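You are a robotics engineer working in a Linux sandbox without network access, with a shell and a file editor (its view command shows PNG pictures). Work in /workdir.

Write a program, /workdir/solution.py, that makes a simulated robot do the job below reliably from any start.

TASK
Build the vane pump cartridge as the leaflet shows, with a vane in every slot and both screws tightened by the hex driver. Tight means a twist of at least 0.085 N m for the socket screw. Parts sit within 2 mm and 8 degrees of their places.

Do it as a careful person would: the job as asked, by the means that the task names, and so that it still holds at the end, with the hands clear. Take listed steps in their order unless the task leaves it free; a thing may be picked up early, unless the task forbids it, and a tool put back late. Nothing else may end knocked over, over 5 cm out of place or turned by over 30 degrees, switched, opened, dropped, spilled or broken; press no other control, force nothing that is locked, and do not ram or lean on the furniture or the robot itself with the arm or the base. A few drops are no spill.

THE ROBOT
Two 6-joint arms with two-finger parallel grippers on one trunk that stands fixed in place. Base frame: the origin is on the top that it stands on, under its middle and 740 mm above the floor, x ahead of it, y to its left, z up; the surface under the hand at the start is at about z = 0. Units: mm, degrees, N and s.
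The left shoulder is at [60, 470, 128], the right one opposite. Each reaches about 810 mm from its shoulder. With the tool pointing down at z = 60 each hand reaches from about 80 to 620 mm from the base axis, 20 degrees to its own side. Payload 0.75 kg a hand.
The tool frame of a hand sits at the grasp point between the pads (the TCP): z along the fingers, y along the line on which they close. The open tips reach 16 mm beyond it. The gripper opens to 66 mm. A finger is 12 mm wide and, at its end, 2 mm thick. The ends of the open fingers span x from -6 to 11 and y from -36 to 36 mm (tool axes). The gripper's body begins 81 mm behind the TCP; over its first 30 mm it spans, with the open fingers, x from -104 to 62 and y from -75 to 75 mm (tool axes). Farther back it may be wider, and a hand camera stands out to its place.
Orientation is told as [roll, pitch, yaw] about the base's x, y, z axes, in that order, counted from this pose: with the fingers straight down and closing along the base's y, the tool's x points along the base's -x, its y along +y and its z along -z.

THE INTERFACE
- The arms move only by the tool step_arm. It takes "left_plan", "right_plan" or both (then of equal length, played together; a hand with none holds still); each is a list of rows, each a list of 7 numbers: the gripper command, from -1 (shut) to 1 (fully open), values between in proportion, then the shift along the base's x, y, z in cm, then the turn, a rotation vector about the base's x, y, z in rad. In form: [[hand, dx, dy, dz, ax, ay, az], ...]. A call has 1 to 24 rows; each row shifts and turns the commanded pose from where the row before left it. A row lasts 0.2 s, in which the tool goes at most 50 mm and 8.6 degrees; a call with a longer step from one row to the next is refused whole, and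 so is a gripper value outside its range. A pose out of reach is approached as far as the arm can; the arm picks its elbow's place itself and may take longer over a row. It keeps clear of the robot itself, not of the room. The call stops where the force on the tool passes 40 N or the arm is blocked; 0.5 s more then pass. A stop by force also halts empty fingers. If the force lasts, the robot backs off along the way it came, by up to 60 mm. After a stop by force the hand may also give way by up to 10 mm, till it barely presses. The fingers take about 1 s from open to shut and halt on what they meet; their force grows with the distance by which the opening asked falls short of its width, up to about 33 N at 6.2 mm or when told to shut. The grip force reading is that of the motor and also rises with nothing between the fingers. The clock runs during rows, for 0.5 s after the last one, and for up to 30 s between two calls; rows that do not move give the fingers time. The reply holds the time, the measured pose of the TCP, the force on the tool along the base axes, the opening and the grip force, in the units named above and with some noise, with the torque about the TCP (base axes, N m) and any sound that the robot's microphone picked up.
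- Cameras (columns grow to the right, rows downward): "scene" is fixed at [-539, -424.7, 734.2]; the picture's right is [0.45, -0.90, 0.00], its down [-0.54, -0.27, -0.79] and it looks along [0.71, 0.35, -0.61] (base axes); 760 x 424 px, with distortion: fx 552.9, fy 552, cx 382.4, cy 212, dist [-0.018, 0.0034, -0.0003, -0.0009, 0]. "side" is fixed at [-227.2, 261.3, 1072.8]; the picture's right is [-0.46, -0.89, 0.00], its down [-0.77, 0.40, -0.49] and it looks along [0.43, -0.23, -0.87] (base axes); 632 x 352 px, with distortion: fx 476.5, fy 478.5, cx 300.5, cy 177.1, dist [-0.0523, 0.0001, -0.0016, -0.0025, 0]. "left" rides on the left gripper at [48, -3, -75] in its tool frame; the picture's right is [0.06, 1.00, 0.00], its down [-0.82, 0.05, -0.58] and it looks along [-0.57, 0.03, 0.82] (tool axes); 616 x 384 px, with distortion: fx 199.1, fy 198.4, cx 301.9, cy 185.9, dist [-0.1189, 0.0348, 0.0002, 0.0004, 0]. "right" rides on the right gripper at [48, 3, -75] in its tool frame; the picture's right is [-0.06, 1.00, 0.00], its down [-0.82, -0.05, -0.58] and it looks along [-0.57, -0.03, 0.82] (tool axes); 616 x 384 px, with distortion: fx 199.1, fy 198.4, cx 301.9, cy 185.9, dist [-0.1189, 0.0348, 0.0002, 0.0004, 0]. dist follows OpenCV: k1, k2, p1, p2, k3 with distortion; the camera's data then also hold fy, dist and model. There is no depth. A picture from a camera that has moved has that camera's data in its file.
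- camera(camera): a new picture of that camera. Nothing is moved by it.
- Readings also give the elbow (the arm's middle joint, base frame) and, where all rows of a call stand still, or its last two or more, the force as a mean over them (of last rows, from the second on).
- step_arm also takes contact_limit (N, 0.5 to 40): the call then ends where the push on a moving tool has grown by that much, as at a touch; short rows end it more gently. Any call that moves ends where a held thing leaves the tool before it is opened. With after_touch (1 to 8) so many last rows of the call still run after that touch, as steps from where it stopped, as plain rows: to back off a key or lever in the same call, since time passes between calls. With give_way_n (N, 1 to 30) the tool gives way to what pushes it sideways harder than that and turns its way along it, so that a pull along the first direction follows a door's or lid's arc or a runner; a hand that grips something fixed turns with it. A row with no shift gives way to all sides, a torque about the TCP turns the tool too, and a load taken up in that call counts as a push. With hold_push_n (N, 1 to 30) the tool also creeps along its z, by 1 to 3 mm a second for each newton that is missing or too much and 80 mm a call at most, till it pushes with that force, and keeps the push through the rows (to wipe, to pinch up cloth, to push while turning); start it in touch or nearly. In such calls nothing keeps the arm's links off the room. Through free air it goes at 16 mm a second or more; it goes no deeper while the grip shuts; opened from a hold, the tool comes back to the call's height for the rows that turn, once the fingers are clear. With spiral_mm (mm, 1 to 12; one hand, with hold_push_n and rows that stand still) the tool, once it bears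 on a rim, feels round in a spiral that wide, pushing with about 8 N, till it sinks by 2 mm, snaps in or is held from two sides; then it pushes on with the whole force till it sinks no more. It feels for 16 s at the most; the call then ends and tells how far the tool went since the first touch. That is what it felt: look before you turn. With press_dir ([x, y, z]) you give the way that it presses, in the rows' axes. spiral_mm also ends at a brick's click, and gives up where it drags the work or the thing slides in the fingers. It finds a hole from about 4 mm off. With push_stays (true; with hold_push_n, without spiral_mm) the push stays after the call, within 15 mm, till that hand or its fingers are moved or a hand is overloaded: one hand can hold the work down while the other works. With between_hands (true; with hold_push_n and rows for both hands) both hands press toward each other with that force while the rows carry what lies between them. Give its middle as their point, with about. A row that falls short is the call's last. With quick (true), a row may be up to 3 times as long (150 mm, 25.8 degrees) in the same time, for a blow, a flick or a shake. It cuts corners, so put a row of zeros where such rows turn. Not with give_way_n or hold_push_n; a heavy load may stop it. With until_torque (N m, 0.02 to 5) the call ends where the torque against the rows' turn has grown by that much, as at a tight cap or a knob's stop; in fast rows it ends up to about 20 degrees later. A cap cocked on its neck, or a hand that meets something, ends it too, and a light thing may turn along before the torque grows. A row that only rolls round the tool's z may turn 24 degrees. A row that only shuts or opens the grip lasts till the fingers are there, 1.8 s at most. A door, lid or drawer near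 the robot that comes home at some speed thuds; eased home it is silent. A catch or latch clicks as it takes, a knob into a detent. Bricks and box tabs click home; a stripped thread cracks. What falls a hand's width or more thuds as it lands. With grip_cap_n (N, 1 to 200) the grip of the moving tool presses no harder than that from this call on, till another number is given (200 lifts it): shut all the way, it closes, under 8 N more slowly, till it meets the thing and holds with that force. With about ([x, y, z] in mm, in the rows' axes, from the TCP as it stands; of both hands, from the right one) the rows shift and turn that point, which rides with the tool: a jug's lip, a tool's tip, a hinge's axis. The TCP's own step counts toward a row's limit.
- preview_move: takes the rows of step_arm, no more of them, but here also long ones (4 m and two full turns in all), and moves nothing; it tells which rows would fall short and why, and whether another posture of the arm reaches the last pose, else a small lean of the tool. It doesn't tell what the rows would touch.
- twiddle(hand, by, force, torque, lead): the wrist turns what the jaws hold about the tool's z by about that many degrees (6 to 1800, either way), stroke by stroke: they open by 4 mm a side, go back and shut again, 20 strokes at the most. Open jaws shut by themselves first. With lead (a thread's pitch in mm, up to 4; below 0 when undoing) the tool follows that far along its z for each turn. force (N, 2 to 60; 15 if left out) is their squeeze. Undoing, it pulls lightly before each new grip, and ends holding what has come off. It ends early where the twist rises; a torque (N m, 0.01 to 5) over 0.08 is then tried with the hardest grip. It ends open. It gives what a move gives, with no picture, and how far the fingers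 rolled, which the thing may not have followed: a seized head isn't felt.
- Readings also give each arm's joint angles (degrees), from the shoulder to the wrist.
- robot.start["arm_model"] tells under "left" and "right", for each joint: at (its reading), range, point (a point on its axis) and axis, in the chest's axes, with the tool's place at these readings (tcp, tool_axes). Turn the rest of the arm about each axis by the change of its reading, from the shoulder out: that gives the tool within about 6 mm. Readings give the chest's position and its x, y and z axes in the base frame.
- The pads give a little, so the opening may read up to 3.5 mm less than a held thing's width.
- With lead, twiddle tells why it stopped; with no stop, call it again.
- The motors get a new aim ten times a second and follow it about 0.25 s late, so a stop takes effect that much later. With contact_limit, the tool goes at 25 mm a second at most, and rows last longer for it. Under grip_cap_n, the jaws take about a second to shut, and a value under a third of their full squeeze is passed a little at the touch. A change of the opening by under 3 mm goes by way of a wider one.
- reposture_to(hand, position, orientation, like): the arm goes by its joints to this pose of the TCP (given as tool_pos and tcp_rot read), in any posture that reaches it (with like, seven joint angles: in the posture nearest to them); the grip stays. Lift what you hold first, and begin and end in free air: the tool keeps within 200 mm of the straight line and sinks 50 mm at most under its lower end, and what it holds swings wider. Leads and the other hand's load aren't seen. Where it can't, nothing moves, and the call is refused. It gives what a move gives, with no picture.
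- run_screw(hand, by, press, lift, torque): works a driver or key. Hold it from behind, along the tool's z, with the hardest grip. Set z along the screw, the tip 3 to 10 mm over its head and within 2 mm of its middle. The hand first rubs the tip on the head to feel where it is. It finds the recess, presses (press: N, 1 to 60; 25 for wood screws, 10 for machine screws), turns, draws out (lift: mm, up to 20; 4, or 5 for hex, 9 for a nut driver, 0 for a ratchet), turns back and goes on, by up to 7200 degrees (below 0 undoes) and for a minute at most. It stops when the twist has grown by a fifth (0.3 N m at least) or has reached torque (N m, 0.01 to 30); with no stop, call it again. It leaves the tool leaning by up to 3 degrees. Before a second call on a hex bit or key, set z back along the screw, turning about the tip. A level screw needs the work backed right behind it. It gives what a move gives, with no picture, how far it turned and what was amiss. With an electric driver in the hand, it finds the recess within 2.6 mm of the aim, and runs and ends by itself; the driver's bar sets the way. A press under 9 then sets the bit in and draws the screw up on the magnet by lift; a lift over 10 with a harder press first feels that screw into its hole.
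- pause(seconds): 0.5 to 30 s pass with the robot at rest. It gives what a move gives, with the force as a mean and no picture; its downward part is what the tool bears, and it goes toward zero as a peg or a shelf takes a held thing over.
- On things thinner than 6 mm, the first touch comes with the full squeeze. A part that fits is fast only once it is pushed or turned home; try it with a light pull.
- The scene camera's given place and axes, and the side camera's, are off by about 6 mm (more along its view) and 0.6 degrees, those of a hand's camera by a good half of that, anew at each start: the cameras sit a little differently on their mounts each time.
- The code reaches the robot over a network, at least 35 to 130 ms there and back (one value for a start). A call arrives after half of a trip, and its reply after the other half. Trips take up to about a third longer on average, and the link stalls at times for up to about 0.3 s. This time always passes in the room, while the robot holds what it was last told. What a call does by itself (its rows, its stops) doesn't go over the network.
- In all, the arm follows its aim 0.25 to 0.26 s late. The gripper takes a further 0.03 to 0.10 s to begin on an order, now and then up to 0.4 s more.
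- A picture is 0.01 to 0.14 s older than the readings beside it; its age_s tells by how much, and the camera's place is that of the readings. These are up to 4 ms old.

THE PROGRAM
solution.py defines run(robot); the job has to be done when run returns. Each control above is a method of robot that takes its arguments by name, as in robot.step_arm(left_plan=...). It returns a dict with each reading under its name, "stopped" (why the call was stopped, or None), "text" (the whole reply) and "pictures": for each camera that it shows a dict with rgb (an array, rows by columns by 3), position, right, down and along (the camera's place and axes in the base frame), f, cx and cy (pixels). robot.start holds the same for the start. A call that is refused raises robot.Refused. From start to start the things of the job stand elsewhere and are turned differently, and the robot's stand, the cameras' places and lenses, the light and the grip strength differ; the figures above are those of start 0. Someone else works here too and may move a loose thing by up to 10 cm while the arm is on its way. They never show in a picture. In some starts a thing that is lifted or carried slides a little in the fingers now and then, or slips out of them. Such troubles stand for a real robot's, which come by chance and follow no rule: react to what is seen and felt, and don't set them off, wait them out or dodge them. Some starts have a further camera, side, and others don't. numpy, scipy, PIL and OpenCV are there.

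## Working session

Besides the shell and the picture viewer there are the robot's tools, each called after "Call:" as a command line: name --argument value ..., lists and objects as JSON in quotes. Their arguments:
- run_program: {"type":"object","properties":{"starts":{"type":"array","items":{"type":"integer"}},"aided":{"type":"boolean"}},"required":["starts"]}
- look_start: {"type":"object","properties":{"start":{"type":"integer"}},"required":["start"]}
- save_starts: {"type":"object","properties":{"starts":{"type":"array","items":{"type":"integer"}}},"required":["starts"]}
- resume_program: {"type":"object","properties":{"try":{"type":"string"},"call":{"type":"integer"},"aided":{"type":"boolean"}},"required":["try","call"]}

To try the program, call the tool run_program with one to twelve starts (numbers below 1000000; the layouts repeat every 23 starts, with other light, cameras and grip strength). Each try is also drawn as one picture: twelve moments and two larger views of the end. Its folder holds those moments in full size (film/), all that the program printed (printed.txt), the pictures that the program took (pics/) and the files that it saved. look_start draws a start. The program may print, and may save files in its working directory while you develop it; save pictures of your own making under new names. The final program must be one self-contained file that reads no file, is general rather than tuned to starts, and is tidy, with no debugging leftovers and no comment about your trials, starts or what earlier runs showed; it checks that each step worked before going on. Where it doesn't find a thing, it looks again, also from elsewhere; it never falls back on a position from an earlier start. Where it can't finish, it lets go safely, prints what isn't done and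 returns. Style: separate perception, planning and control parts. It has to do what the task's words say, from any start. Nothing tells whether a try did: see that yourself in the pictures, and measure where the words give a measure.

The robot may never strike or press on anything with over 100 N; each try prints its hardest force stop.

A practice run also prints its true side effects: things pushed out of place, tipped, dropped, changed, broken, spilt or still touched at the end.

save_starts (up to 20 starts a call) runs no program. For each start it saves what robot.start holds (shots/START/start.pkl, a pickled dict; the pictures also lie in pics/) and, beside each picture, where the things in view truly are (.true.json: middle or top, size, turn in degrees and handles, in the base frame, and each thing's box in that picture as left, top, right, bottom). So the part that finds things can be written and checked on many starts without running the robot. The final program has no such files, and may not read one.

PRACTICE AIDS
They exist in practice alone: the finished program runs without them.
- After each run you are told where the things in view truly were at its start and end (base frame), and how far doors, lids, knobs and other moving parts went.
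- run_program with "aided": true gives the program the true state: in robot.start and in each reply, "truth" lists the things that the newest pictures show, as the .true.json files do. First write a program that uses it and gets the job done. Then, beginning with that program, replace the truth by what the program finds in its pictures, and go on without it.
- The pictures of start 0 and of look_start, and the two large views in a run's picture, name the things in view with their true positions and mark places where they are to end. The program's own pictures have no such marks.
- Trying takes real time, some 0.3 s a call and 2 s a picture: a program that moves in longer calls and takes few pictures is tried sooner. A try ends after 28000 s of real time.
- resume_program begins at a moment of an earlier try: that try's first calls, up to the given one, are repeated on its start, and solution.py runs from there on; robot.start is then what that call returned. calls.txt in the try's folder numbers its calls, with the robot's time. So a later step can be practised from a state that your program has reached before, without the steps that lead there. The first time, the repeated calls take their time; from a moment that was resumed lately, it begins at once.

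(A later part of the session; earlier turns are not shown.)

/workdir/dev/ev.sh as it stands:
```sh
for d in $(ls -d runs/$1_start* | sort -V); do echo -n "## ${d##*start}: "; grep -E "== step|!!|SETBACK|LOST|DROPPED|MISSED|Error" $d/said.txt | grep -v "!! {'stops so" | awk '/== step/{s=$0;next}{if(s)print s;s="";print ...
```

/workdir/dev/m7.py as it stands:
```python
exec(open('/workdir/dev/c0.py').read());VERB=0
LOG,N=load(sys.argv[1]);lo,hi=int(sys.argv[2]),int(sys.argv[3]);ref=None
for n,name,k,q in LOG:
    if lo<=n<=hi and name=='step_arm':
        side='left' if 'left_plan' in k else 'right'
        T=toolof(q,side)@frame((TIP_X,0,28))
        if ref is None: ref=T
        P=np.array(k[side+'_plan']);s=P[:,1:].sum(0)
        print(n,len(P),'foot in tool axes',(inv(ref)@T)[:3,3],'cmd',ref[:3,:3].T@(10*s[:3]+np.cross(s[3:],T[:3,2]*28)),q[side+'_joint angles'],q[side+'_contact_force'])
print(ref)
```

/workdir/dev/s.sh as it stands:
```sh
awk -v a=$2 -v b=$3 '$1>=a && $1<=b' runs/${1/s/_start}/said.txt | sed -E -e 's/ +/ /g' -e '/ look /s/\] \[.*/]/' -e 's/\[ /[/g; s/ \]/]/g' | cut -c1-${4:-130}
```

Call:
run_program --starts '[69,70,71,72,73,74,75,76,77,78,79,80]' --aided true

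```text
start 69: the program ran to its end; ended at 1279 s after 975 calls; force stops 0; side effects: wv vane0 is still touched; picture: runs/039_start69/film.png
truly, at the start (base frame, mm): port plate middle [130.0, 37.0, 16.0], turned -100.0 degrees; cam ring middle [246.0, -66.0, 10.0], turned -98.0 degrees; slotted rotor middle [79.0, 187.0, 10.0], turned -2.0 degrees; top plate middle [181.0, 172.0, 12.0], turned -164.0 degrees; vane middle [86.0, -96.0, 14.0], turned -35.0 degrees; vane middle [67.0, -124.0, 14.0], turned -35.0 degrees; vane middle [47.0, -151.0, 14.0], turned -35.0 degrees; vane middle [27.0, -179.0, 14.0], turned -35.0 degrees; vane middle [8.0, -207.0, 14.0], turned -35.0 degrees; vane middle [120.0, -120.0, 14.0], turned -35.0 degrees; vane middle [101.0, -148.0, 14.0], turned -35.0 degrees; vane middle [81.0, -176.0, 14.0], turned -35.0 degrees; vane middle [62.0, -203.0, 14.0], turned -35.0 degrees; vane middle [42.0, -231.0, 14.0], turned -35.0 degrees; locating pin middle [213.0, -179.0, 24.0], turned -87.0 degrees; locating pin middle [215.0, -217.0, 24.0], turned -87.0 degrees
truly, at the end (base frame, mm): port plate middle [129.0, 26.0, 16.0], turned -127.0 degrees; cam ring middle [129.0, 26.0, 24.0], turned 53.0 degrees; slotted rotor middle [129.0, 26.0, 24.0], turned -60.0 degrees; top plate middle [181.0, 172.0, 12.0], turned -164.0 degrees; vane middle [144.0, 33.0, 61.0], turned 16.0 degrees; vane middle [65.0, -126.0, 14.0], turned -35.0 degrees; vane middle [46.0, -153.0, 14.0], turned -35.0 degrees; vane middle [27.0, -181.0, 14.0], turned -35.0 degrees; vane middle [7.0, -209.0, 14.0], turned -35.0 degrees; vane middle [119.0, -122.0, 14.0], turned -35.0 degrees; vane middle [100.0, -149.0, 14.0], turned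 -35.0 degrees; vane middle [81.0, -177.0, 14.0], turned -35.0 degrees; vane middle [61.0, -205.0, 14.0], turned -35.0 degrees; vane middle [42.0, -233.0, 14.0], turned -35.0 degrees; locating pin middle [124.0, 60.0, 24.0], turned 29.0 degrees; locating pin middle [133.0, -8.0, 24.0], turned 113.0 degrees
FAILED 7 fit vane 1 of 10 975 Trouble('the vane does not go in')
real 1424 cpu 76

start 70: the program ran to its end; ended at 1401 s after 889 calls; force stops 0; side effects: none; picture: runs/039_start70/film.png
truly, at the start (base frame, mm): port plate middle [176.0, 24.0, 16.0], turned -167.0 degrees; cam ring middle [224.0, -116.0, 10.0], turned 35.0 degrees; slotted rotor middle [250.0, -302.0, 10.0], turned -20.0 degrees; top plate middle [-3.0, -184.0, 12.0], turned 131.0 degrees; vane middle [162.0, 167.0, 14.0], turned 150.0 degrees; vane middle [179.0, 197.0, 14.0], turned 150.0 degrees; vane middle [196.0, 226.0, 14.0], turned 150.0 degrees; vane middle [213.0, 256.0, 14.0], turned 150.0 degrees; vane middle [230.0, 285.0, 14.0], turned 150.0 degrees; vane middle [126.0, 188.0, 14.0], turned 150.0 degrees; vane middle [143.0, 218.0, 14.0], turned 150.0 degrees; vane middle [160.0, 247.0, 14.0], turned 150.0 degrees; vane middle [177.0, 277.0, 14.0], turned 150.0 degrees; vane middle [193.0, 306.0, 14.0], turned 150.0 degrees; locating pin middle [28.0, 150.0, 24.0], turned 93.0 degrees; locating pin middle [26.0, 188.0, 24.0], turned 93.0 degrees
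truly, at the end (base frame, mm): port plate middle [177.0, 22.0, 16.0], turned -168.0 degrees; cam ring middle [176.0, 22.0, 24.0], turned 13.0 degrees; slotted rotor middle [177.0, 22.0, 24.0], turned -32.0 degrees; top plate middle [176.0, 22.0, 46.0], turned -167.0 degrees; locating pin middle [195.0, 50.0, 24.0], turned 134.0 degrees; locating pin middle [158.0, -7.0, 24.0], turned -48.0 degrees; socket screw middle [154.0, 47.0, 29.0], turned -93.0 degrees; socket screw middle [199.0, -4.0, 29.0], turned -78.0 degrees; hex driver middle [19.0, 321.0, 71.0], turned -27.0 degrees; vane block middle [178.0, 239.0, 5.0], turned 59.0 degrees; screw block middle [24.0, 235.0, 17.0], turned 93.0 degrees
done 889 1400.8
real 1634 cpu 80

start 71: the program ran to its end; ended at 1442 s after 991 calls; force stops 0; side effects: none; picture: runs/039_start71/film.png
truly, at the start (base frame, mm): port plate middle [257.0, 170.0, 16.0], turned 148.0 degrees; cam ring middle [252.0, 19.0, 10.0], turned -116.0 degrees; slotted rotor middle [25.0, 221.0, 10.0], turned -138.0 degrees; top plate middle [179.0, 336.0, 12.0], turned -100.0 degrees; vane middle [45.0, -189.0, 14.0], turned 9.0 degrees; vane middle [51.0, -223.0, 14.0], turned 9.0 degrees; vane middle [56.0, -257.0, 14.0], turned 9.0 degrees; vane middle [61.0, -290.0, 14.0], turned 9.0 degrees; vane middle [67.0, -324.0, 14.0], turned 9.0 degrees; vane middle [87.0, -183.0, 14.0], turned 9.0 degrees; vane middle [92.0, -216.0, 14.0], turned 9.0 degrees; vane middle [98.0, -250.0, 14.0], turned 9.0 degrees; vane middle [103.0, -284.0, 14.0], turned 9.0 degrees; vane middle [108.0, -317.0, 14.0], turned 9.0 degrees; locating pin middle [287.0, -132.0, 24.0], turned -119.0 degrees; locating pin middle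 [269.0, -166.0, 24.0], turned -119.0 degrees
truly, at the end (base frame, mm): port plate middle [144.0, 10.0, 16.0], turned -127.0 degrees; cam ring middle [145.0, 10.0, 24.0], turned -127.0 degrees; slotted rotor middle [145.0, 10.0, 24.0], turned -166.0 degrees; top plate middle [144.0, 10.0, 46.0], turned -127.0 degrees; vane middle [156.0, 24.0, 24.0], turned 51.0 degrees; vane middle [135.0, 25.0, 24.0], turned 122.0 degrees; vane middle [146.0, 28.0, 24.0], turned 86.0 degrees; vane middle [154.0, -6.0, 24.0], turned -58.0 degrees; vane middle [133.0, -5.0, 24.0], turned 51.0 degrees; vane middle [128.0, 17.0, 24.0], turned -22.0 degrees; vane middle [127.0, 5.0, 24.0], turned -166.0 degrees; vane middle [164.0, 14.0, 24.0], turned -166.0 degrees; vane middle [161.0, 3.0, 24.0], turned -21.0 degrees; vane middle [143.0, -8.0, 24.0], turned -94.0 degrees; locating pin middle [149.0, -24.0, 24.0], turned -18.0 degrees; locating pin middle [140.0, 44.0, 24.0], turned 172.0 degrees
done 991 1442.0
real 1718 cpu 87

start 72: the program ran to its end; ended at 1532 s after 1028 calls; force stops 0; side effects: none; picture: runs/039_start72/film.png
truly, at the start (base frame, mm): port plate middle [153.0, 18.0, 16.0], turned -175.0 degrees; cam ring middle [210.0, -319.0, 10.0], turned -101.0 degrees; slotted rotor middle [126.0, -149.0, 10.0], turned 80.0 degrees; top plate middle [64.0, -310.0, 12.0], turned 56.0 degrees; vane middle [211.0, 203.0, 14.0], turned -168.0 degrees; vane middle [204.0, 236.0, 14.0], turned -168.0 degrees; vane middle [197.0, 269.0, 14.0], turned -168.0 degrees; vane middle [190.0, 303.0, 14.0], turned -168.0 degrees; vane middle [183.0, 336.0, 14.0], turned -168.0 degrees; vane middle [170.0, 194.0, 14.0], turned -168.0 degrees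; vane middle [163.0, 227.0, 14.0], turned -168.0 degrees; vane middle [156.0, 261.0, 14.0], turned -168.0 degrees; vane middle [149.0, 294.0, 14.0], turned -168.0 degrees; vane middle [142.0, 327.0, 14.0], turned -168.0 degrees; locating pin middle [-22.0, 132.0, 24.0], turned 66.0 degrees; locating pin middle [-7.0, 166.0, 24.0], turned 66.0 degrees
truly, at the end (base frame, mm): port plate middle [154.0, 18.0, 16.0], turned -176.0 degrees; cam ring middle [154.0, 18.0, 24.0], turned 4.0 degrees; slotted rotor middle [154.0, 18.0, 24.0], turned 77.0 degrees; top plate middle [154.0, 18.0, 46.0], turned 5.0 degrees; vane middle [150.0, 1.0, 24.0], turned -103.0 degrees; vane middle [161.0, 2.0, 24.0], turned -68.0 degrees; vane middle [169.0, 9.0, 24.0], turned 147.0 degrees; vane middle [139.0, 6.0, 24.0], turned 41.0 degrees; vane middle [169.0, 31.0, 24.0], turned -140.0 degrees; vane middle [138.0, 28.0, 24.0], turned 149.0 degrees; vane middle [135.0, 17.0, 24.0], turned -175.0 degrees; vane middle [147.0, 35.0, 24.0], turned 112.0 degrees; vane middle [158.0, 36.0, 24.0], turned -105.0 degrees; vane middle [172.0, 20.0, 24.0], turned -177.0 degrees; locating pin middle [176.0, 44.0, 24.0], turned 109.0 degrees; locating pin middle [132.0, -8.0, 24.0], turned -55.0 degrees
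done 1028 1531.9
real 1712 cpu 86

start 73: the program ran to its end; ended at 1620 s after 1116 calls; force stops 0; side effects: none; picture: runs/039_start73/film.png
truly, at the start (base frame, mm): port plate middle [116.0, 28.0, 16.0], turned -19.0 degrees; cam ring middle [270.0, 189.0, 10.0], turned -176.0 degrees; slotted rotor middle [120.0, 275.0, 10.0], turned -79.0 degrees; top plate middle [-5.0, 235.0, 12.0], turned -87.0 degrees; vane middle [5.0, -159.0, 14.0], turned 23.0 degrees; vane middle [18.0, -191.0, 14.0], turned 23.0 degrees; vane middle [31.0, -222.0, 14.0], turned 23.0 degrees; vane middle [44.0, -253.0, 14.0], turned 23.0 degrees; vane middle [57.0, -285.0, 14.0], turned 23.0 degrees; vane middle [43.0, -143.0, 14.0], turned 23.0 degrees; vane middle [56.0, -175.0, 14.0], turned 23.0 degrees; vane middle [70.0, -206.0, 14.0], turned 23.0 degrees; vane middle [83.0, -237.0, 14.0], turned 23.0 degrees; vane middle [96.0, -269.0, 14.0], turned 23.0 degrees; locating pin middle [187.0, -86.0, 24.0], turned -83.0 degrees; locating pin middle [192.0, -123.0, 24.0], turned -83.0 degrees
truly, at the end (base frame, mm): port plate middle [119.0, 27.0, 16.0], turned 52.0 degrees; cam ring middle [119.0, 27.0, 24.0], turned -128.0 degrees; slotted rotor middle [119.0, 27.0, 24.0], turned -95.0 degrees; top plate middle [119.0, 27.0, 46.0], turned -128.0 degrees; locating pin middle [115.0, 61.0, 24.0], turned 8.0 degrees; locating pin middle [123.0, -7.0, 24.0], turned 128.0 degrees; socket screw middle [85.0, 32.0, 29.0], turned 161.0 degrees; socket screw middle [153.0, 23.0, 29.0], turned -51.0 degrees; hex driver middle [208.0, -256.0, 71.0], turned -21.0 degrees; lid middle [550.0, -450.0, 153.0], turned -85.0 degrees; screw block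 middle [197.0, -171.0, 17.0], turned -83.0 degrees; penetrating oil can middle [550.0, -450.0, 81.0], turned -85.0 degrees; vane block middle [58.0, -212.0, 5.0], turned -67.0 degrees; leaflet middle [445.0, 155.0, 133.0], turned -88.0 degrees
done 1116 1619.5
real 1896 cpu 89

start 74: the program ran to its end; ended at 1649 s after 1118 calls; force stops 0; side effects: none; picture: runs/039_start74/film.png
truly, at the start (base frame, mm): port plate middle [210.0, -118.0, 16.0], turned -84.0 degrees; cam ring middle [12.0, 118.0, 10.0], turned -31.0 degrees; slotted rotor middle [202.0, -2.0, 10.0], turned -125.0 degrees; top plate middle [207.0, 102.0, 12.0], turned 72.0 degrees; vane middle [39.0, -153.0, 14.0], turned 4.0 degrees; vane middle [42.0, -187.0, 14.0], turned 4.0 degrees; vane middle [44.0, -221.0, 14.0], turned 4.0 degrees; vane middle [47.0, -254.0, 14.0], turned 4.0 degrees; vane middle [49.0, -288.0, 14.0], turned 4.0 degrees; vane middle [81.0, -150.0, 14.0], turned 4.0 degrees; vane middle [84.0, -184.0, 14.0], turned 4.0 degrees; vane middle [86.0, -217.0, 14.0], turned 4.0 degrees; vane middle [89.0, -251.0, 14.0], turned 4.0 degrees; vane middle [91.0, -285.0, 14.0], turned 4.0 degrees; locating pin middle [260.0, -227.0, 24.0], turned -109.0 degrees; locating pin middle [248.0, -262.0, 24.0], turned -109.0 degrees
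truly, at the end (base frame, mm): port plate middle [139.0, -64.0, 16.0], turned -131.0 degrees; cam ring middle [139.0, -64.0, 24.0], turned 50.0 degrees; slotted rotor middle [139.0, -65.0, 24.0], turned 86.0 degrees; top plate middle [139.0, -65.0, 46.0], turned -131.0 degrees; locating pin middle [141.0, -98.0, 24.0], turned 131.0 degrees; locating pin middle [136.0, -30.0, 24.0], turned 28.0 degrees; socket screw middle [172.0, -71.0, 29.0], turned -175.0 degrees; socket screw middle [105.0, -58.0, 29.0], turned -86.0 degrees; hex driver middle [203.0, -388.0, 71.0], turned 10.0 degrees; screw block middle [231.0, -308.0, 17.0], turned -109.0 degrees; vane block middle [76.0, -216.0, 5.0], turned -85.0 degrees; leaflet middle [444.0, -127.0, 133.0], turned -96.0 degrees; lid middle [550.0, -550.0, 153.0], turned -85.0 degrees; penetrating oil can middle [550.0, -550.0, 81.0], turned -85.0 degrees
done 1118 1649.2
real 1830 cpu 89

start 75: the program ran to its end; ended at 1518 s after 1069 calls; force stops 0; side effects: none; picture: runs/039_start75/film.png
truly, at the start (base frame, mm): port plate middle [215.0, -20.0, 16.0], turned -52.0 degrees; cam ring middle [35.0, 131.0, 10.0], turned 38.0 degrees; slotted rotor middle [179.0, 178.0, 10.0], turned -90.0 degrees; top plate middle [153.0, 327.0, 12.0], turned -25.0 degrees; vane middle [55.0, -150.0, 14.0], turned 11.0 degrees; vane middle [61.0, -184.0, 14.0], turned 11.0 degrees; vane middle [68.0, -217.0, 14.0], turned 11.0 degrees; vane middle [74.0, -250.0, 14.0], turned 11.0 degrees; vane middle [81.0, -284.0, 14.0], turned 11.0 degrees; vane middle [102.0, -175.0, 14.0], turned 11.0 degrees; vane middle [109.0, -209.0, 14.0], turned 11.0 degrees; vane middle [116.0, -242.0, 14.0], turned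 11.0 degrees; vane middle [122.0, -275.0, 14.0], turned 11.0 degrees; locating pin middle [188.0, -174.0, 24.0], turned -64.0 degrees; locating pin middle [205.0, -208.0, 24.0], turned -64.0 degrees; socket screw middle [221.0, -242.0, 25.0], turned -64.0 degrees
truly, at the end (base frame, mm): port plate middle [214.0, -23.0, 16.0], turned -138.0 degrees; cam ring middle [214.0, -23.0, 24.0], turned 42.0 degrees; slotted rotor middle [214.0, -23.0, 24.0], turned -26.0 degrees; top plate middle [215.0, -22.0, 46.0], turned -138.0 degrees; locating pin middle [216.0, 12.0, 24.0], turned -19.0 degrees; locating pin middle [212.0, -57.0, 24.0], turned 161.0 degrees; socket screw middle [182.0, -12.0, 29.0], turned -19.0 degrees; socket screw middle [246.0, -33.0, 29.0], turned -6.0 degrees; hex driver middle [262.0, -327.0, 71.0], turned 27.0 degrees; screw block middle [225.0, -252.0, 17.0], turned -63.0 degrees; vane block middle [91.0, -206.0, 5.0], turned -78.0 degrees; lid middle [550.0, -450.0, 153.0], turned -85.0 degrees; penetrating oil can middle [550.0, -450.0, 81.0], turned -85.0 degrees
done 1069 1517.7
real 1815 cpu 92

start 76: the program ran to its end; ended at 1422 s after 977 calls; force stops 0; side effects: none; picture: runs/039_start76/film.png
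truly, at the start (base frame, mm): port plate middle [139.0, 10.0, 16.0], turned -98.0 degrees; cam ring middle [-13.0, 269.0, 10.0], turned 130.0 degrees; slotted rotor middle [188.0, 347.0, 10.0], turned -176.0 degrees; top plate middle [126.0, 154.0, 12.0], turned -109.0 degrees; vane middle [55.0, -152.0, 14.0], turned 20.0 degrees; vane middle [66.0, -184.0, 14.0], turned 20.0 degrees; vane middle [77.0, -216.0, 14.0], turned 20.0 degrees; vane middle [89.0, -248.0, 14.0], turned 20.0 degrees; vane middle [100.0, -280.0, 14.0], turned 20.0 degrees; vane middle [94.0, -138.0, 14.0], turned 20.0 degrees; vane middle [106.0, -170.0, 14.0], turned 20.0 degrees; vane middle [117.0, -202.0, 14.0], turned 20.0 degrees; vane middle [128.0, -234.0, 14.0], turned 20.0 degrees; vane middle [140.0, -266.0, 14.0], turned 20.0 degrees; locating pin middle [278.0, -82.0, 24.0], turned -105.0 degrees; locating pin middle [268.0, -118.0, 24.0], turned -105.0 degrees
truly, at the end (base frame, mm): port plate middle [139.0, 11.0, 16.0], turned -99.0 degrees; cam ring middle [139.0, 10.0, 24.0], turned 81.0 degrees; slotted rotor middle [139.0, 10.0, 24.0], turned -171.0 degrees; top plate middle [138.0, 10.0, 46.0], turned -99.0 degrees; locating pin middle [119.0, 38.0, 24.0], turned -156.0 degrees; locating pin middle [159.0, -17.0, 24.0], turned 95.0 degrees; socket screw middle [107.0, -2.0, 29.0], turned -141.0 degrees; socket screw middle [170.0, 23.0, 29.0], turned 31.0 degrees; hex driver middle [233.0, -247.0, 71.0], turned -44.0 degrees; lid middle [550.0, -450.0, 153.0], turned -85.0 degrees; penetrating oil can middle [550.0, -450.0, 81.0], turned -85.0 degrees; screw block middle [255.0, -165.0, 17.0], turned -105.0 degrees; vane block middle [98.0, -217.0, 5.0],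 turned -70.0 degrees
done 977 1422.0
real 1718 cpu 84

start 77: the program ran to its end; ended at 1765 s after 1216 calls; force stops 0; side effects: none; picture: runs/039_start77/film.png
truly, at the start (base frame, mm): port plate middle [177.0, -11.0, 16.0], turned -153.0 degrees; cam ring middle [85.0, 239.0, 10.0], turned 137.0 degrees; slotted rotor middle [18.0, 103.0, 10.0], turned -123.0 degrees; top plate middle [323.0, 213.0, 12.0], turned -174.0 degrees; vane middle [45.0, -112.0, 14.0], turned -2.0 degrees; vane middle [44.0, -146.0, 14.0], turned -2.0 degrees; vane middle [43.0, -180.0, 14.0], turned -2.0 degrees; vane middle [43.0, -214.0, 14.0], turned -2.0 degrees; vane middle [42.0, -248.0, 14.0], turned -2.0 degrees; vane middle [87.0, -113.0, 14.0], turned -2.0 degrees; vane middle [86.0, -147.0, 14.0], turned -2.0 degrees; vane middle [85.0, -181.0, 14.0], turned -2.0 degrees; vane middle [84.0, -215.0, 14.0], turned -2.0 degrees; vane middle [84.0, -249.0, 14.0], turned -2.0 degrees; locating pin middle [217.0, -207.0, 24.0], turned -106.0 degrees; locating pin middle [207.0, -244.0, 24.0], turned -106.0 degrees
truly, at the end (base frame, mm): port plate middle [176.0, -12.0, 16.0], turned -154.0 degrees; cam ring middle [176.0, -12.0, 24.0], turned -154.0 degrees; slotted rotor middle [177.0, -12.0, 24.0], turned -115.0 degrees; top plate middle [176.0, -12.0, 46.0], turned -154.0 degrees; locating pin middle [165.0, -44.0, 24.0], turned 45.0 degrees; locating pin middle [187.0, 20.0, 24.0], turned 153.0 degrees; socket screw middle [205.0, -31.0, 29.0], turned 170.0 degrees; socket screw middle [148.0, 7.0, 29.0], turned 115.0 degrees; hex driver middle [172.0, -371.0, 71.0], turned -137.0 degrees; screw block middle [193.0, -290.0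, 17.0], turned -106.0 degrees; vane block middle [65.0, -190.0, 5.0], turned -92.0 degrees; leaflet middle [446.0, -151.0, 133.0], turned -94.0 degrees; lid middle [550.0, -550.0, 153.0], turned -85.0 degrees; penetrating oil can middle [550.0, -550.0, 81.0], turned -85.0 degrees
done 1216 1764.8
real 1964 cpu 89

start 78: the program ran to its end; ended at 1758 s after 1189 calls; force stops 0; side effects: none; picture: runs/039_start78/film.png
truly, at the start (base frame, mm): port plate middle [188.0, 38.0, 16.0], turned -110.0 degrees; cam ring middle [67.0, 154.0, 10.0], turned 100.0 degrees; slotted rotor middle [53.0, 299.0, 10.0], turned 133.0 degrees; top plate middle [251.0, 213.0, 12.0], turned -175.0 degrees; vane middle [66.0, -112.0, 14.0], turned 3.0 degrees; vane middle [108.0, -110.0, 14.0], turned 3.0 degrees; locating pin middle [229.0, -73.0, 24.0], turned -79.0 degrees; locating pin middle [237.0, -111.0, 24.0], turned -79.0 degrees; socket screw middle [244.0, -148.0, 25.0], turned -79.0 degrees; socket screw middle [252.0, -185.0, 25.0], turned -79.0 degrees; leaflet middle [466.0, 62.0, 133.0], turned -74.0 degrees; lid middle [550.0, -450.0, 153.0], turned -85.0 degrees; hex driver middle [263.0, -240.0, 71.0], turned -79.0 degrees; screw block middle [246.0, -157.0, 17.0], turned -79.0 degrees; penetrating oil can middle [550.0, -450.0, 81.0], turned -85.0 degrees; vane block middle [88.0, -145.0, 5.0], turned -87.0 degrees
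truly, at the end (base frame, mm): port plate middle [184.0, 16.0, 16.0], turned -135.0 degrees; cam ring middle [183.0, 16.0, 24.0], turned 45.0 degrees; slotted rotor middle [184.0, 16.0, 24.0], turned 80.0 degrees; top plate middle [183.0, 16.0, 46.0], turned -135.0 degrees; locating pin middle [183.0, 51.0, 24.0], turned 10.0 degrees; locating pin middle [183.0, -18.0, 24.0], turned 123.0 degrees; socket screw middle [151.0, 25.0, 29.0], turned -15.0 degrees; socket screw middle [216.0, 8.0, 29.0], turned -33.0 degrees; hex driver middle [262.0, -242.0, 71.0], turned -18.0 degrees; lid middle [550.0, -450.0, 153.0], turned -85.0 degrees; penetrating oil can middle [550.0, -450.0, 81.0], turned -85.0 degrees; screw block middle [246.0, -158.0, 17.0], turned -79.0 degrees; vane block middle [88.0, -153.0, 5.0], turned -88.0 degrees
done 1189 1758.0
real 2078 cpu 96

start 79: the program ran to its end; ended at 937 s after 603 calls; force stops 0; side effects: wv driver is still touched; picture: runs/039_start79/film.png
truly, at the start (base frame, mm): port plate middle [115.0, 34.0, 16.0], turned 6.0 degrees; cam ring middle [108.0, 177.0, 10.0], turned -120.0 degrees; slotted rotor middle [54.0, 319.0, 10.0], turned -17.0 degrees; top plate middle [248.0, 144.0, 12.0], turned 164.0 degrees; vane middle [52.0, -127.0, 14.0], turned 24.0 degrees; vane middle [66.0, -158.0, 14.0], turned 24.0 degrees; vane middle [80.0, -189.0, 14.0], turned 24.0 degrees; vane middle [93.0, -220.0, 14.0], turned 24.0 degrees; vane middle [107.0, -251.0, 14.0], turned 24.0 degrees; vane middle [90.0, -110.0, 14.0], turned 24.0 degrees; vane middle [104.0, -141.0, 14.0], turned 24.0 degrees; vane middle [118.0, -172.0, 14.0], turned 24.0 degrees; vane middle [132.0, -203.0, 14.0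], turned 24.0 degrees; vane middle [146.0, -234.0, 14.0], turned 24.0 degrees; locating pin middle [226.0, -68.0, 24.0], turned -86.0 degrees; locating pin middle [229.0, -105.0, 24.0], turned -86.0 degrees
truly, at the end (base frame, mm): port plate middle [112.0, 26.0, 16.0], turned 51.0 degrees; cam ring middle [113.0, 26.0, 24.0], turned -130.0 degrees; slotted rotor middle [112.0, 26.0, 24.0], turned 123.0 degrees; top plate middle [112.0, 26.0, 46.0], turned -129.0 degrees; locating pin middle [109.0, 60.0, 24.0], turned 7.0 degrees; locating pin middle [116.0, -8.0, 24.0], turned 124.0 degrees; socket screw middle [79.0, 31.0, 34.0], turned -169.0 degrees; socket screw middle [146.0, 20.0, 34.0], turned -6.0 degrees; hex driver middle [61.0, 32.0, 145.0], turned 130.0 degrees; vane block middle [99.0, -192.0, 5.0], turned -66.0 degrees; screw block middle [231.0, -154.0, 17.0], turned -86.0 degrees; leaflet middle [477.0, 43.0, 133.0], turned -95.0 degrees
FAILED 20 tighten screw 1 603 Trouble('the right wrist was stopped')
real 1026 cpu 73

start 80: the program ran to its end; ended at 1486 s after 1010 calls; force stops 0; side effects: none; picture: runs/039_start80/film.png
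truly, at the start (base frame, mm): port plate middle [231.0, -75.0, 16.0], turned 120.0 degrees; cam ring middle [49.0, -142.0, 10.0], turned -86.0 degrees; slotted rotor middle [310.0, -232.0, 10.0], turned -106.0 degrees; top plate middle [132.0, -279.0, 12.0], turned -62.0 degrees; vane middle [282.0, 142.0, 14.0], turned -167.0 degrees; vane middle [274.0, 175.0, 14.0], turned -167.0 degrees; vane middle [267.0, 209.0, 14.0], turned -167.0 degrees; vane middle [259.0, 242.0, 14.0], turned -167.0 degrees; vane middle [252.0, 275.0, 14.0], turned -167.0 degrees; vane middle [241.0, 133.0, 14.0], turned -167.0 degrees; vane middle [233.0, 166.0, 14.0], turned -167.0 degrees; vane middle [226.0, 199.0, 14.0], turned -167.0 degrees; vane middle [218.0, 232.0, 14.0], turned -167.0 degrees; vane middle [211.0, 266.0, 14.0], turned -167.0 degrees; locating pin middle [100.0, 88.0, 24.0], turned 124.0 degrees; locating pin middle [78.0, 119.0, 24.0], turned 124.0 degrees
truly, at the end (base frame, mm): port plate middle [209.0, -6.0, 16.0], turned 76.0 degrees; cam ring middle [209.0, -6.0, 24.0], turned -104.0 degrees; slotted rotor middle [209.0, -5.0, 24.0], turned -104.0 degrees; top plate middle [209.0, -5.0, 46.0], turned -104.0 degrees; vane middle [213.0, 12.0, 24.0], turned -104.0 degrees; vane middle [202.0, 12.0, 24.0], turned -68.0 degrees; vane middle [193.0, 4.0, 24.0], turned 148.0 degrees; vane middle [195.0, -17.0, 24.0], turned -141.0 degrees; vane middle [190.0, -7.0, 24.0], turned -177.0 degrees; vane middle [204.0, -24.0, 24.0], turned -105.0 degrees; vane middle [216.0, -23.0, 24.0], turned -68.0 degrees; vane middle [224.0, -15.0, 24.0], turned 148.0 degrees; vane middle [228.0, -4.0, 24.0], turned -176.0 degrees; vane middle [223.0, 7.0, 24.0],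 turned -140.0 degrees; locating pin middle [191.0, 23.0, 24.0], turned -162.0 degrees; socket screw middle [176.0, -15.0, 29.0], turned -27.0 degrees
done 1010 1485.7
real 1736 cpu 83
```

```bash
cd /workdir; bash dev/ev.sh 039 | cut -c1-420; bash dev/s.sh 039s69 100 215 140 | grep -v settled; bash dev/s.sh 039s79 570 603 330
```

```text
## 69:  [7 vane ] 232 MISSED vane True 249 MISSED vane True 257 MISSED vane True 267 MISSED vane True 285 MISSED vane True 299 MISSED vane True 315 MISSED vane True 317 SETBACK the vane does not go in 334 MISSED vane True 351 MISSED vane True 360 MISSED vane True 372 MISSED vane True 389 MISSED vane True 399 MISSED vane True 409 MISSED vane True 411 SETBACK the vane does not go in 423 MISSED vane True 432 MISSED vane
## 70: 
## 71: 
## 72:  [6 cam ring ] 126 LOST cam ring [12 vane ] 360 MISSED vane False
## 73: 
## 74:  [5 rotor ] 126 LOST rotor 134 SETBACK the rotor has been moved [19 screw ] 615 MISSED screw False
## 75:  [17 top plate ] 480 LOST top plate
## 76:  [10 vane ] 275 MISSED vane True
## 77:  [21 tighten screw ]1054 SETBACK regrip
## 78:  [4 pin ] 116 MISSED pin False [17 top plate ] 496 LOST top plate
## 79:  [20 tighten screw ] 561 OOR 567 OOR 573 OOR 579 OOR 585 OOR 591 OOR 597 OOR 603 OOR
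## 80: 
 102 look screw block 125 132 [-0.91 -1.26 0.51 0.01 -0.26 0.28]
 106 gripped 6.7 33.5 [-0.1 0.19 -0.75 -0. -0.09 -0.25]
 107 INSERT pin 3
 111 look port plate 255 282 [-1.32 -0.29 1.63 0.45 0.4 -0.21]
 113 look port plate 251 270 [-0.11 -0.03 0.03 0.31 0.11 -0.02]
 115 look port plate 228 246 [0.09 -0.09 -0.1 -0.01 0.19 0.03]
 121 lowered 13.4 13.1 13.2 [-0.2, 1.9, 9.0]
 126 look port plate 262 300 [-0.05 -0.1 0.16 0.34 -0.17 -0.11]
 126 == step 5 fit rotor 1 of 1 t 217.5
 126 TAKE rotor left 9 5
 131 look rotor 164 199 [0.48 -4.02 -0.52 -0.09 0.47 -0.34]
 133 look rotor 165 198 [-0.19 -0.31 -0.13 0.09 0.12 -0.17]
 138 gripped 45.9 33.0 [0.25 0.63 -0.56 -0.03 0.02 0.18]
 139 INSERT rotor 5
 142 held rotor 149 175 [0.49 0.55 -1.12 -0.85 0.78 -0.06]
 142 look port plate 122 133 [0.93 1.5 -0.14 0.21 -0.21 -0.29]
 144 held rotor 149 175 [0.02 0.02 0.01 -0.05 0.07 -0.09]
 144 look port plate 121 128 [-0.04 -0.28 0.4 0.3 0.15 -0.05]
 146 held rotor 147 175 [-0. -0.08 0.06 0.15 0.01 0.07]
 146 look port plate 114 126 [-0.05 -0.21 0.5 0.12 0.08 -0.12]
 153 lowered 21.7 21.7 21.2 [1.7, -1.6, 3.8]
 158 look port plate 194 235 [0.2 0.98 0.59 0.2 0.54 0.32]
 158 spin -0.4 138 189 [-0.14 0.28]
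 158 == step 6 fit cam ring 1 of 1 t 265.5
 158 TAKE cam ring right 0 5
 163 look cam ring 181 278 [-3.29 -2.06 0.23 0.45 0.76 0.79]
 165 look cam ring 173 273 [-0.3 0.17 0.54 0.14 0.09 0.08]
 171 gripped 16.6 33.0 [0.51 -0.36 -1.24 0.08 -0.13 0.15]
 172 INSERT cam ring 5
 176 held cam ring 140 169 [-3.9 0.02 -0.41 -0.09 0.91 6.77]
 176 look port plate 97 133 [-1.62 0.71 0.1 0.29 0.07 0.31]
 176 spin -0.6 90 152 [-0.06 0.16]
 178 held cam ring 134 170 [0.02 0.05 -0.11 -0.18 0.02 -0.06]
 178 look port plate 95 126 [-0.05 0.08 0.07 -0.65 0.09 0.17]
 178 spin -0.8 92 139 [-0.12 0.11]
 180 held cam ring 142 170 [-0.07 -0.05 0.15 0.16 -0.06 0.14]
 180 look port plate 129 166 [-0.14 0.81 0.29 0.31 -0.06 -0.06]
 180 spin -0.7 101 162 [-0.07 0.07]
 195 lowered 16.4 15.9 18.2 [-0.6, -4.7, -0.2]
 196 held cam ring 125 171 [0.44 -0.13 2.09 0.2 2.22 0.76]
 201 look port plate 262 322 [-0.89 1.53 -0.11 0.12 -0.1 0.12]
 201 spin -1.0 125 189 [0.98 0.12]
 201 == step 7 fit vane 1 of 10 t 337.2
 201 TAKE vane right 1 3
 204 look vane block 168 184 [0.67 0.36 0.62 -0.3 -0.11 0.26]
 209 gripped 1.9 32.9 [-0.28 -1.58 -3.73 -0.28 -0.07 0.18]
 210 INSERT vane 4
 212 look port plate 228 288 [-0.32 0.45 -0.34 -0.08 -0.03 0.08]
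 212 spin -0.8 126 186 [0.97 0.15]
 214 look port plate 215 280 [0.16 -0.24 -0.02 -0.18 0.07 -0.07]
 214 spin -0.9 117 179 [0.95 0.15]
 573 !! {'right hand out of reach, approached as far as the arm can': "row 1 (row 1: the arm would meet the robot's body; short by 1.0 mm and 14.0 degrees)"}
 573 SETBACK the right wrist was stopped
 579 !! {'right hand out of reach, approached as far as the arm can': "row 1 (row 1: the arm would meet the robot's body; short by 0.0 mm and 14.0 degrees)"}
 579 SETBACK the right wrist was stopped
 585 !! {'right hand out of reach, approached as far as the arm can': "row 1 (row 1: the arm would meet the robot's body; short by 0.0 mm and 14.0 degrees)"}
 585 SETBACK the right wrist was stopped
 591 !! {'right hand out of reach, approached as far as the arm can': "row 1 (row 1: the arm would meet the robot's body; short by 0.0 mm and 14.0 degrees)"}
 591 SETBACK the right wrist was stopped
 597 !! {'right hand out of reach, approached as far as the arm can': "row 1 (row 1: the arm would meet the robot's body; short by 0.0 mm and 14.0 degrees)"}
 597 SETBACK the right wrist was stopped
 603 !! {'right hand out of reach, approached as far as the arm can': "row 1 (row 1: the arm would meet the robot's body; short by 0.0 mm and 14.0 degrees)"}
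 603 SETBACK the right wrist was stopped
 603 Traceback (most recent call last):
```

```bash
cd /workdir && bash dev/s.sh 039s69 203 270 140 | grep -v spin; python3 dev/m7.py 039s69 203 210 | cut -c1-170; python3 dev/show.py 039s69 n=204,212,214,233,250,258,268,286 cols=4 sc=3.2 box=262,100,352,190; cat src/e_plan.py
```

```text
 203 settled 1 [0.36 0.77 1.88 -0.19 -0.11 -0.18]
 204 look vane block 168 184 [0.67 0.36 0.62 -0.3 -0.11 0.26]
 205 settled 1 [0.01 0.57 -0.05 -0.2 -0.05 0.36]
 208 settled 3 [0.35 0.49 1.65 0.34 0.15 -0.28]
 209 gripped 1.9 32.9 [-0.28 -1.58 -3.73 -0.28 -0.07 0.18]
 210 INSERT vane 4
 211 settled 0 [1.47 1.19 -3.08 1.24 0.01 -0.05]
 212 look port plate 228 288 [-0.32 0.45 -0.34 -0.08 -0.03 0.08]
 213 settled 1 [-0.52 0.27 0.75 -0.02 -0.08 0.14]
 214 look port plate 215 280 [0.16 -0.24 -0.02 -0.18 0.07 -0.07]
 228 settled 14 [0.18 0.73 -1.28 0.14 -0.12 -0.05]
 232 lowered 15.8 12.6 18.6 [0.6, 8.0, 15.0]
 232 MISSED vane True
 235 settled 1 [0.37 -1.63 1.63 -0.3 -0. 0.36]
 236 look port plate 211 280 [-0.1 -0.04 -0.19 -0.14 0.06 0.]
 245 settled 9 [0.49 -0.14 -1.05 -0.2 0.02 0.02]
 249 lowered 15.6 12.3 18.2 [1.0, 4.1, 14.0]
 249 MISSED vane True
 252 settled 1 [0.05 -1.4 -0.4 0.22 -0.08 0.04]
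 253 look port plate 214 282 [-0.08 0.25 0.03 -0.09 -0.01 -0.03]
 254 settled 1 [-0.15 0.31 -0.45 -0.17 0.09 -0.1]
 257 lowered 15.0 11.6 15.7 [1.4, 8.6, 13.8]
 257 MISSED vane True
 260 settled 1 [0.33 -0.86 1.15 -0.46 0.08 -0.08]
 261 look port plate 214 278 [0.1 0.11 0.22 0.12 0.03 -0.02]
 263 settled 2 [-0.36 0.28 -1.5 0.2 0.05 0.25]
 267 lowered 16.0 12.6 18.6 [1.6, 7.1, 14.6]
 267 MISSED vane True
 270 settled 1 [0.25 -0.79 -0.5 -0.24 0.17 -0.13]
203 5 foot in tool axes [-0. -0. -0.] cmd [ 0.21  0.61 12.74] [84.9, 11.7, 0.0, 111.1, 1.8, 57.3, 121.5] [-0.2, 0.8, 4.8]
205 5 foot in tool axes [-0.16  1.07  3.6 ] cmd [0.13 1.48 3.58] [84.9, 12.2, 0.0, 111.1, 1.5, 56.8, 121.9] [0.0, 2.1, 4.5]
206 5 foot in tool axes [-1.    3.61 14.27] cmd [-0.07  0.59 12.01] [84.7, 13.9, 0.0, 111.1, 1.4, 55.5, 121.5] [1.2, 2.4, 5.5]
207 5 foot in tool axes [-1.6   0.93 14.99] cmd [ 0.58 -1.31  1.  ] [84.9, 13.4, 0.0, 111.9, 1.4, 54.9, 121.7] [1.1, 2.1, 5.2]
208 5 foot in tool axes [-0.27  1.13 17.33] cmd [1.02 0.59 0.47] [85.0, 14.1, 0.0, 111.5, 1.4, 55.1, 121.6] [0.5, 2.7, 5.4]
209 1 foot in tool axes [-1.08  0.28 19.42] cmd [0. 0. 0.] [85.1, 14.1, 0.0, 112.0, 1.4, 54.5, 121.6] [0.7, 2.9, 3.9]
210 5 foot in tool axes [  0.59   1.07 -10.07] cmd [  4.34   4.86 -38.86] [85.0, 11.2, 0.0, 109.5, 1.4, 59.9, 121.6] [0.7, 0.3, -7.2]
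[[ -0.79   0.61  -0.03  84.6 ]
 [  0.61   0.79   0.   -97.78]
 [  0.02  -0.01  -1.    19.88]
 [  0.     0.     0.     1.  ]]
# ============================================================================
# PLANNING: REACH AND ROOM
# Obstacles are upright cylinders (x, y, radius, foot, top).
# ============================================================================

HAND_BODY = np.vstack([box_points((-34, 34), (-75, 75), (-115, -81), 18),
                       box_points((-104, -34), (-25, 25), (-150, -100), 18),
                       box_points((36, 64), (-16, 16), (-100, -66), 18),
                       box_points((-40, 40), (-40, 40), (-240, -130), 30)])
STAND = np.array([(0, 0, 52, 0, 45), (0, 0, 42, 45, 95)]
                 + [(-0.4 * (z - 70), 0, 26, z, z + 30) for z in range(95, 520, 30)]
                 + [(*shoulder[:2], *size) for shoulder in SHOULDERS.values()
                    for size in ((100, 0, 140), (88, 140, 190))])
NO_WAY = 1000.0  # the cost of a pose that is out of reach


def hand_points(opening):
    fingers = [(x, sign * (opening / 2 + out), TIP_Z - up)
               for up in (0, 6, 12, 20, 30, 42, 56, 70, 84) for sign in (-1, 1)
               for x in (-1.5 - 0.3 * up, TIP_X, 8.2 + 0.2 * up) for out in (0, 2 + 0.45 * up)]
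    return np.vstack([HAND_BODY, fingers])


def clearance(points, obstacles):
    """The least distance between any of the points and any of the obstacles."""
    x, y, radius, foot, top = np.transpose(obstacles)[:, :, None]
    beside = np.hypot(points[:, 0] - x, points[:, 1] - y) - radius
    return float(np.maximum(beside, np.maximum(points[:, 2] - top, foot - points[:, 2])).min())


def stretch(side, tool):
    """The distance from shoulder to wrist, as a share of the longest possible."""
    return norm(wrist_of(tool) - SHOULDERS[side]) / (UPPER_ARM + FOREARM)


def joint_room(side, tool):
    angles = joint_angles(side, tool)
    return float(np.minimum(angles - JOINT_LOW, JOINT_HIGH - angles).min())


def swing(side, start, end):
    """The turn about the vertical between two tool poses, the way that the wrist can roll."""
    change = joint_angles(side, end) - joint_angles(side, start)
    by_joints = change[0] - change[5]
    return by_joints + wrapped(bearing(end[:, 1]) - bearing(start[:, 1]) - by_joints)


def glide(side, start, end, stride, turn_stride=7.5):
    """Even steps from one tool pose to the other, without the first."""
    yaw = swing(side, start, end)
    step = step_between(start, turned(end, -yaw))
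    count = int(max(norm(step[:3]) / stride, (abs(yaw) + norm(step[3:])) / turn_stride)) + 1
    return [turned(nudged(start, step * share), yaw * share) for share in np.arange(1, count + 1) / count]


def eased(side, start, end):
    """A step, cut finer where the arm is nearly straight and its elbow would have to hurry."""
    near, far = sorted(stretch(side, tool) for tool in (start, end))
    count = int((far - near) * (UPPER_ARM + FOREARM) / max(6.0, 75 * (1 - far ** 2))) + 1
    return [nudged(start, step_between(start, end) * part / count) for part in range(1, count)] + [end]


def bulk(bench, name, worked_on):
    """A thing as obstacles in its own frame; of the thing worked on, only what stands out."""
    def posts(sockets, radius, length):
        return [(*socket[:2, 3], radius, 0, socket[2, 3] + length) for socket in sockets]

    if name == "screw block":
        driver = posts(bench.stock["hex driver"], HANDLE_RADIUS + 1, DRIVER_LENGTH)
        return driver if worked_on else (
            driver + [(x, 0, 24, 0, BLOCK_SIZE[2]) for x in range(-85, 86, 34)]
            + posts([DRIVER_SOCKET], COLLAR_RADIUS, COLLAR_TOP)
            + posts(bench.stock["pin"] + bench.stock["screw"], HEAD_RADIUS, SCREW_LENGTH))
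    pins = posts(bench.built["pin"], PIN_RADIUS, PIN_LENGTH - 1)
    if worked_on:
        return pins if name == "port plate" else []
    if name == "vane block":
        return posts(VANE_SOCKETS, 18, VANE_HEIGHT)
    if name == "port plate":
        layers = {"rotor": (ROTOR_RADIUS, 0, RING_TOP), "cam ring": (DISC_RADIUS, 0, RING_TOP),
                  "top plate": (DISC_RADIUS, 0, RING_TOP + HUB_TOP)}
        return (pins + [(0, 0, DISC_RADIUS, 0, PORT_HEIGHT), (0, 0, SHAFT_RADIUS, 0, SHAFT_TOP)]
                + [(0, 0, *layer) for kind, layer in layers.items() if bench.built[kind]])
    return [(0, 0, DISC_SIZES[name], 0, HUB_TOP + DISC_SIZES[name] * norm(bench.pose(name)[:2, 2]))]


def in_reach(side, tool, most=0.985):
    """The pose, drawn toward the shoulder as far as need be."""
    inward = polar(3, bearing(SHOULDERS[side] - tool[:3, 3]))
    for _ in range(100):
        if stretch(side, tool) > most:
            tool = upright(*inward) @ tool
    return tool


class Planner:
    """Judges poses and finds ways among the things on the bench.

    Beyond the span of the things along x, room is left for a leaflet that leans away.
    """

    def __init__(self, bench, *worked_on):
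        poses = {name: bench.pose(name) for name in bench.places}
        obstacles = [drum for name, pose in poses.items()
                     for drum in Shape(drums=bulk(bench, name, name in worked_on)).at(pose).drums]
        along_x = [0, 260] + [pose[0, 3] for pose in poses.values()] + [drum[0] for drum in obstacles]
        self.obstacles = np.vstack([STAND, np.reshape(obstacles, (-1, 5))])
        self.span = (min(along_x) - 60, max(along_x) + 60)

    def room(self, tool, body):
        points = carried(tool, body)
        lean = 0.45 * points[:, 2] + 1000 * (points[:, 2] > 285)
        to_ends = np.minimum(points[:, 0] - self.span[0], self.span[1] - points[:, 0]) + lean
        return min(clearance(points, self.obstacles), float(to_ends.min()))

    def cost(self, side, tool, body):
        """How awkward it is to work at a pose and to rise from it; 100 or more is not to be tried."""
        above = raised(tool, 45)
        if stretch(side, above) > 0.985 or min(joint_room(side, tool), joint_room(side, above)) < 8:
            return NO_WAY
        room = min(self.room(tool, body), self.room(above, body))
        body_room = min(self.room(tool, HAND_BODY), self.room(above, HAND_BODY))
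        return (100 * (room < 1) + max(0.0, 8 - room) + 0.04 * max(0.0, 32 - body_room) ** 2
                + 200 * max(0.0, stretch(side, tool) - 0.88) + 0.005 * abs(joint_angles(side, tool)[5]))

    def tightness(self, side, tool, body, loaded=False):
        """Zero for a pose that is easy to look from. A loaded arm stalls if it is nearly straight."""
        if stretch(side, raised(tool, 20)) > 0.975 or joint_room(side, tool) < 4 or self.room(tool, body) < 10:
            return 1.0
        return loaded * max(0.0, stretch(side, tool) - 0.9)

    def way(self, side, start, end, body):
        """Poses to pass: up, across (round an obstacle if need be), and down at the end."""
        low = max(start[2, 3], end[2, 3])
        across = np.r_[polar(1, bearing(end[:, 3] - start[:, 3]) + 90), 0]
        options = sorted(itertools.product((0, 15, 30, 45, 60, 90, 120, 160), (0, 60, -60, 130, -130)),
                         key=lambda option: option[0] + 0.3 * abs(option[1]))
        best_room, best = -np.inf, None
        for rise, detour in options:
            first, last = (raised(pose, low + rise - pose[2, 3]) for pose in (start, end))
            straight = [first] + glide(side, first, last, 25)
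            middle = [frame(detour * across) @ straight[len(straight) // 2]] if detour else []
            corners = [in_reach(side, pose) for pose in (first, *middle, last)]
            passed = [pose for a, b in zip(corners, corners[1:]) for pose in glide(side, a, b, 25, 15)]
            room = min(self.room(pose, body) for pose in corners[:1] + passed)
            if room > best_room + 2:
                best_room, best = room, corners + [end]
            if room >= 20:
                break
        return best
```

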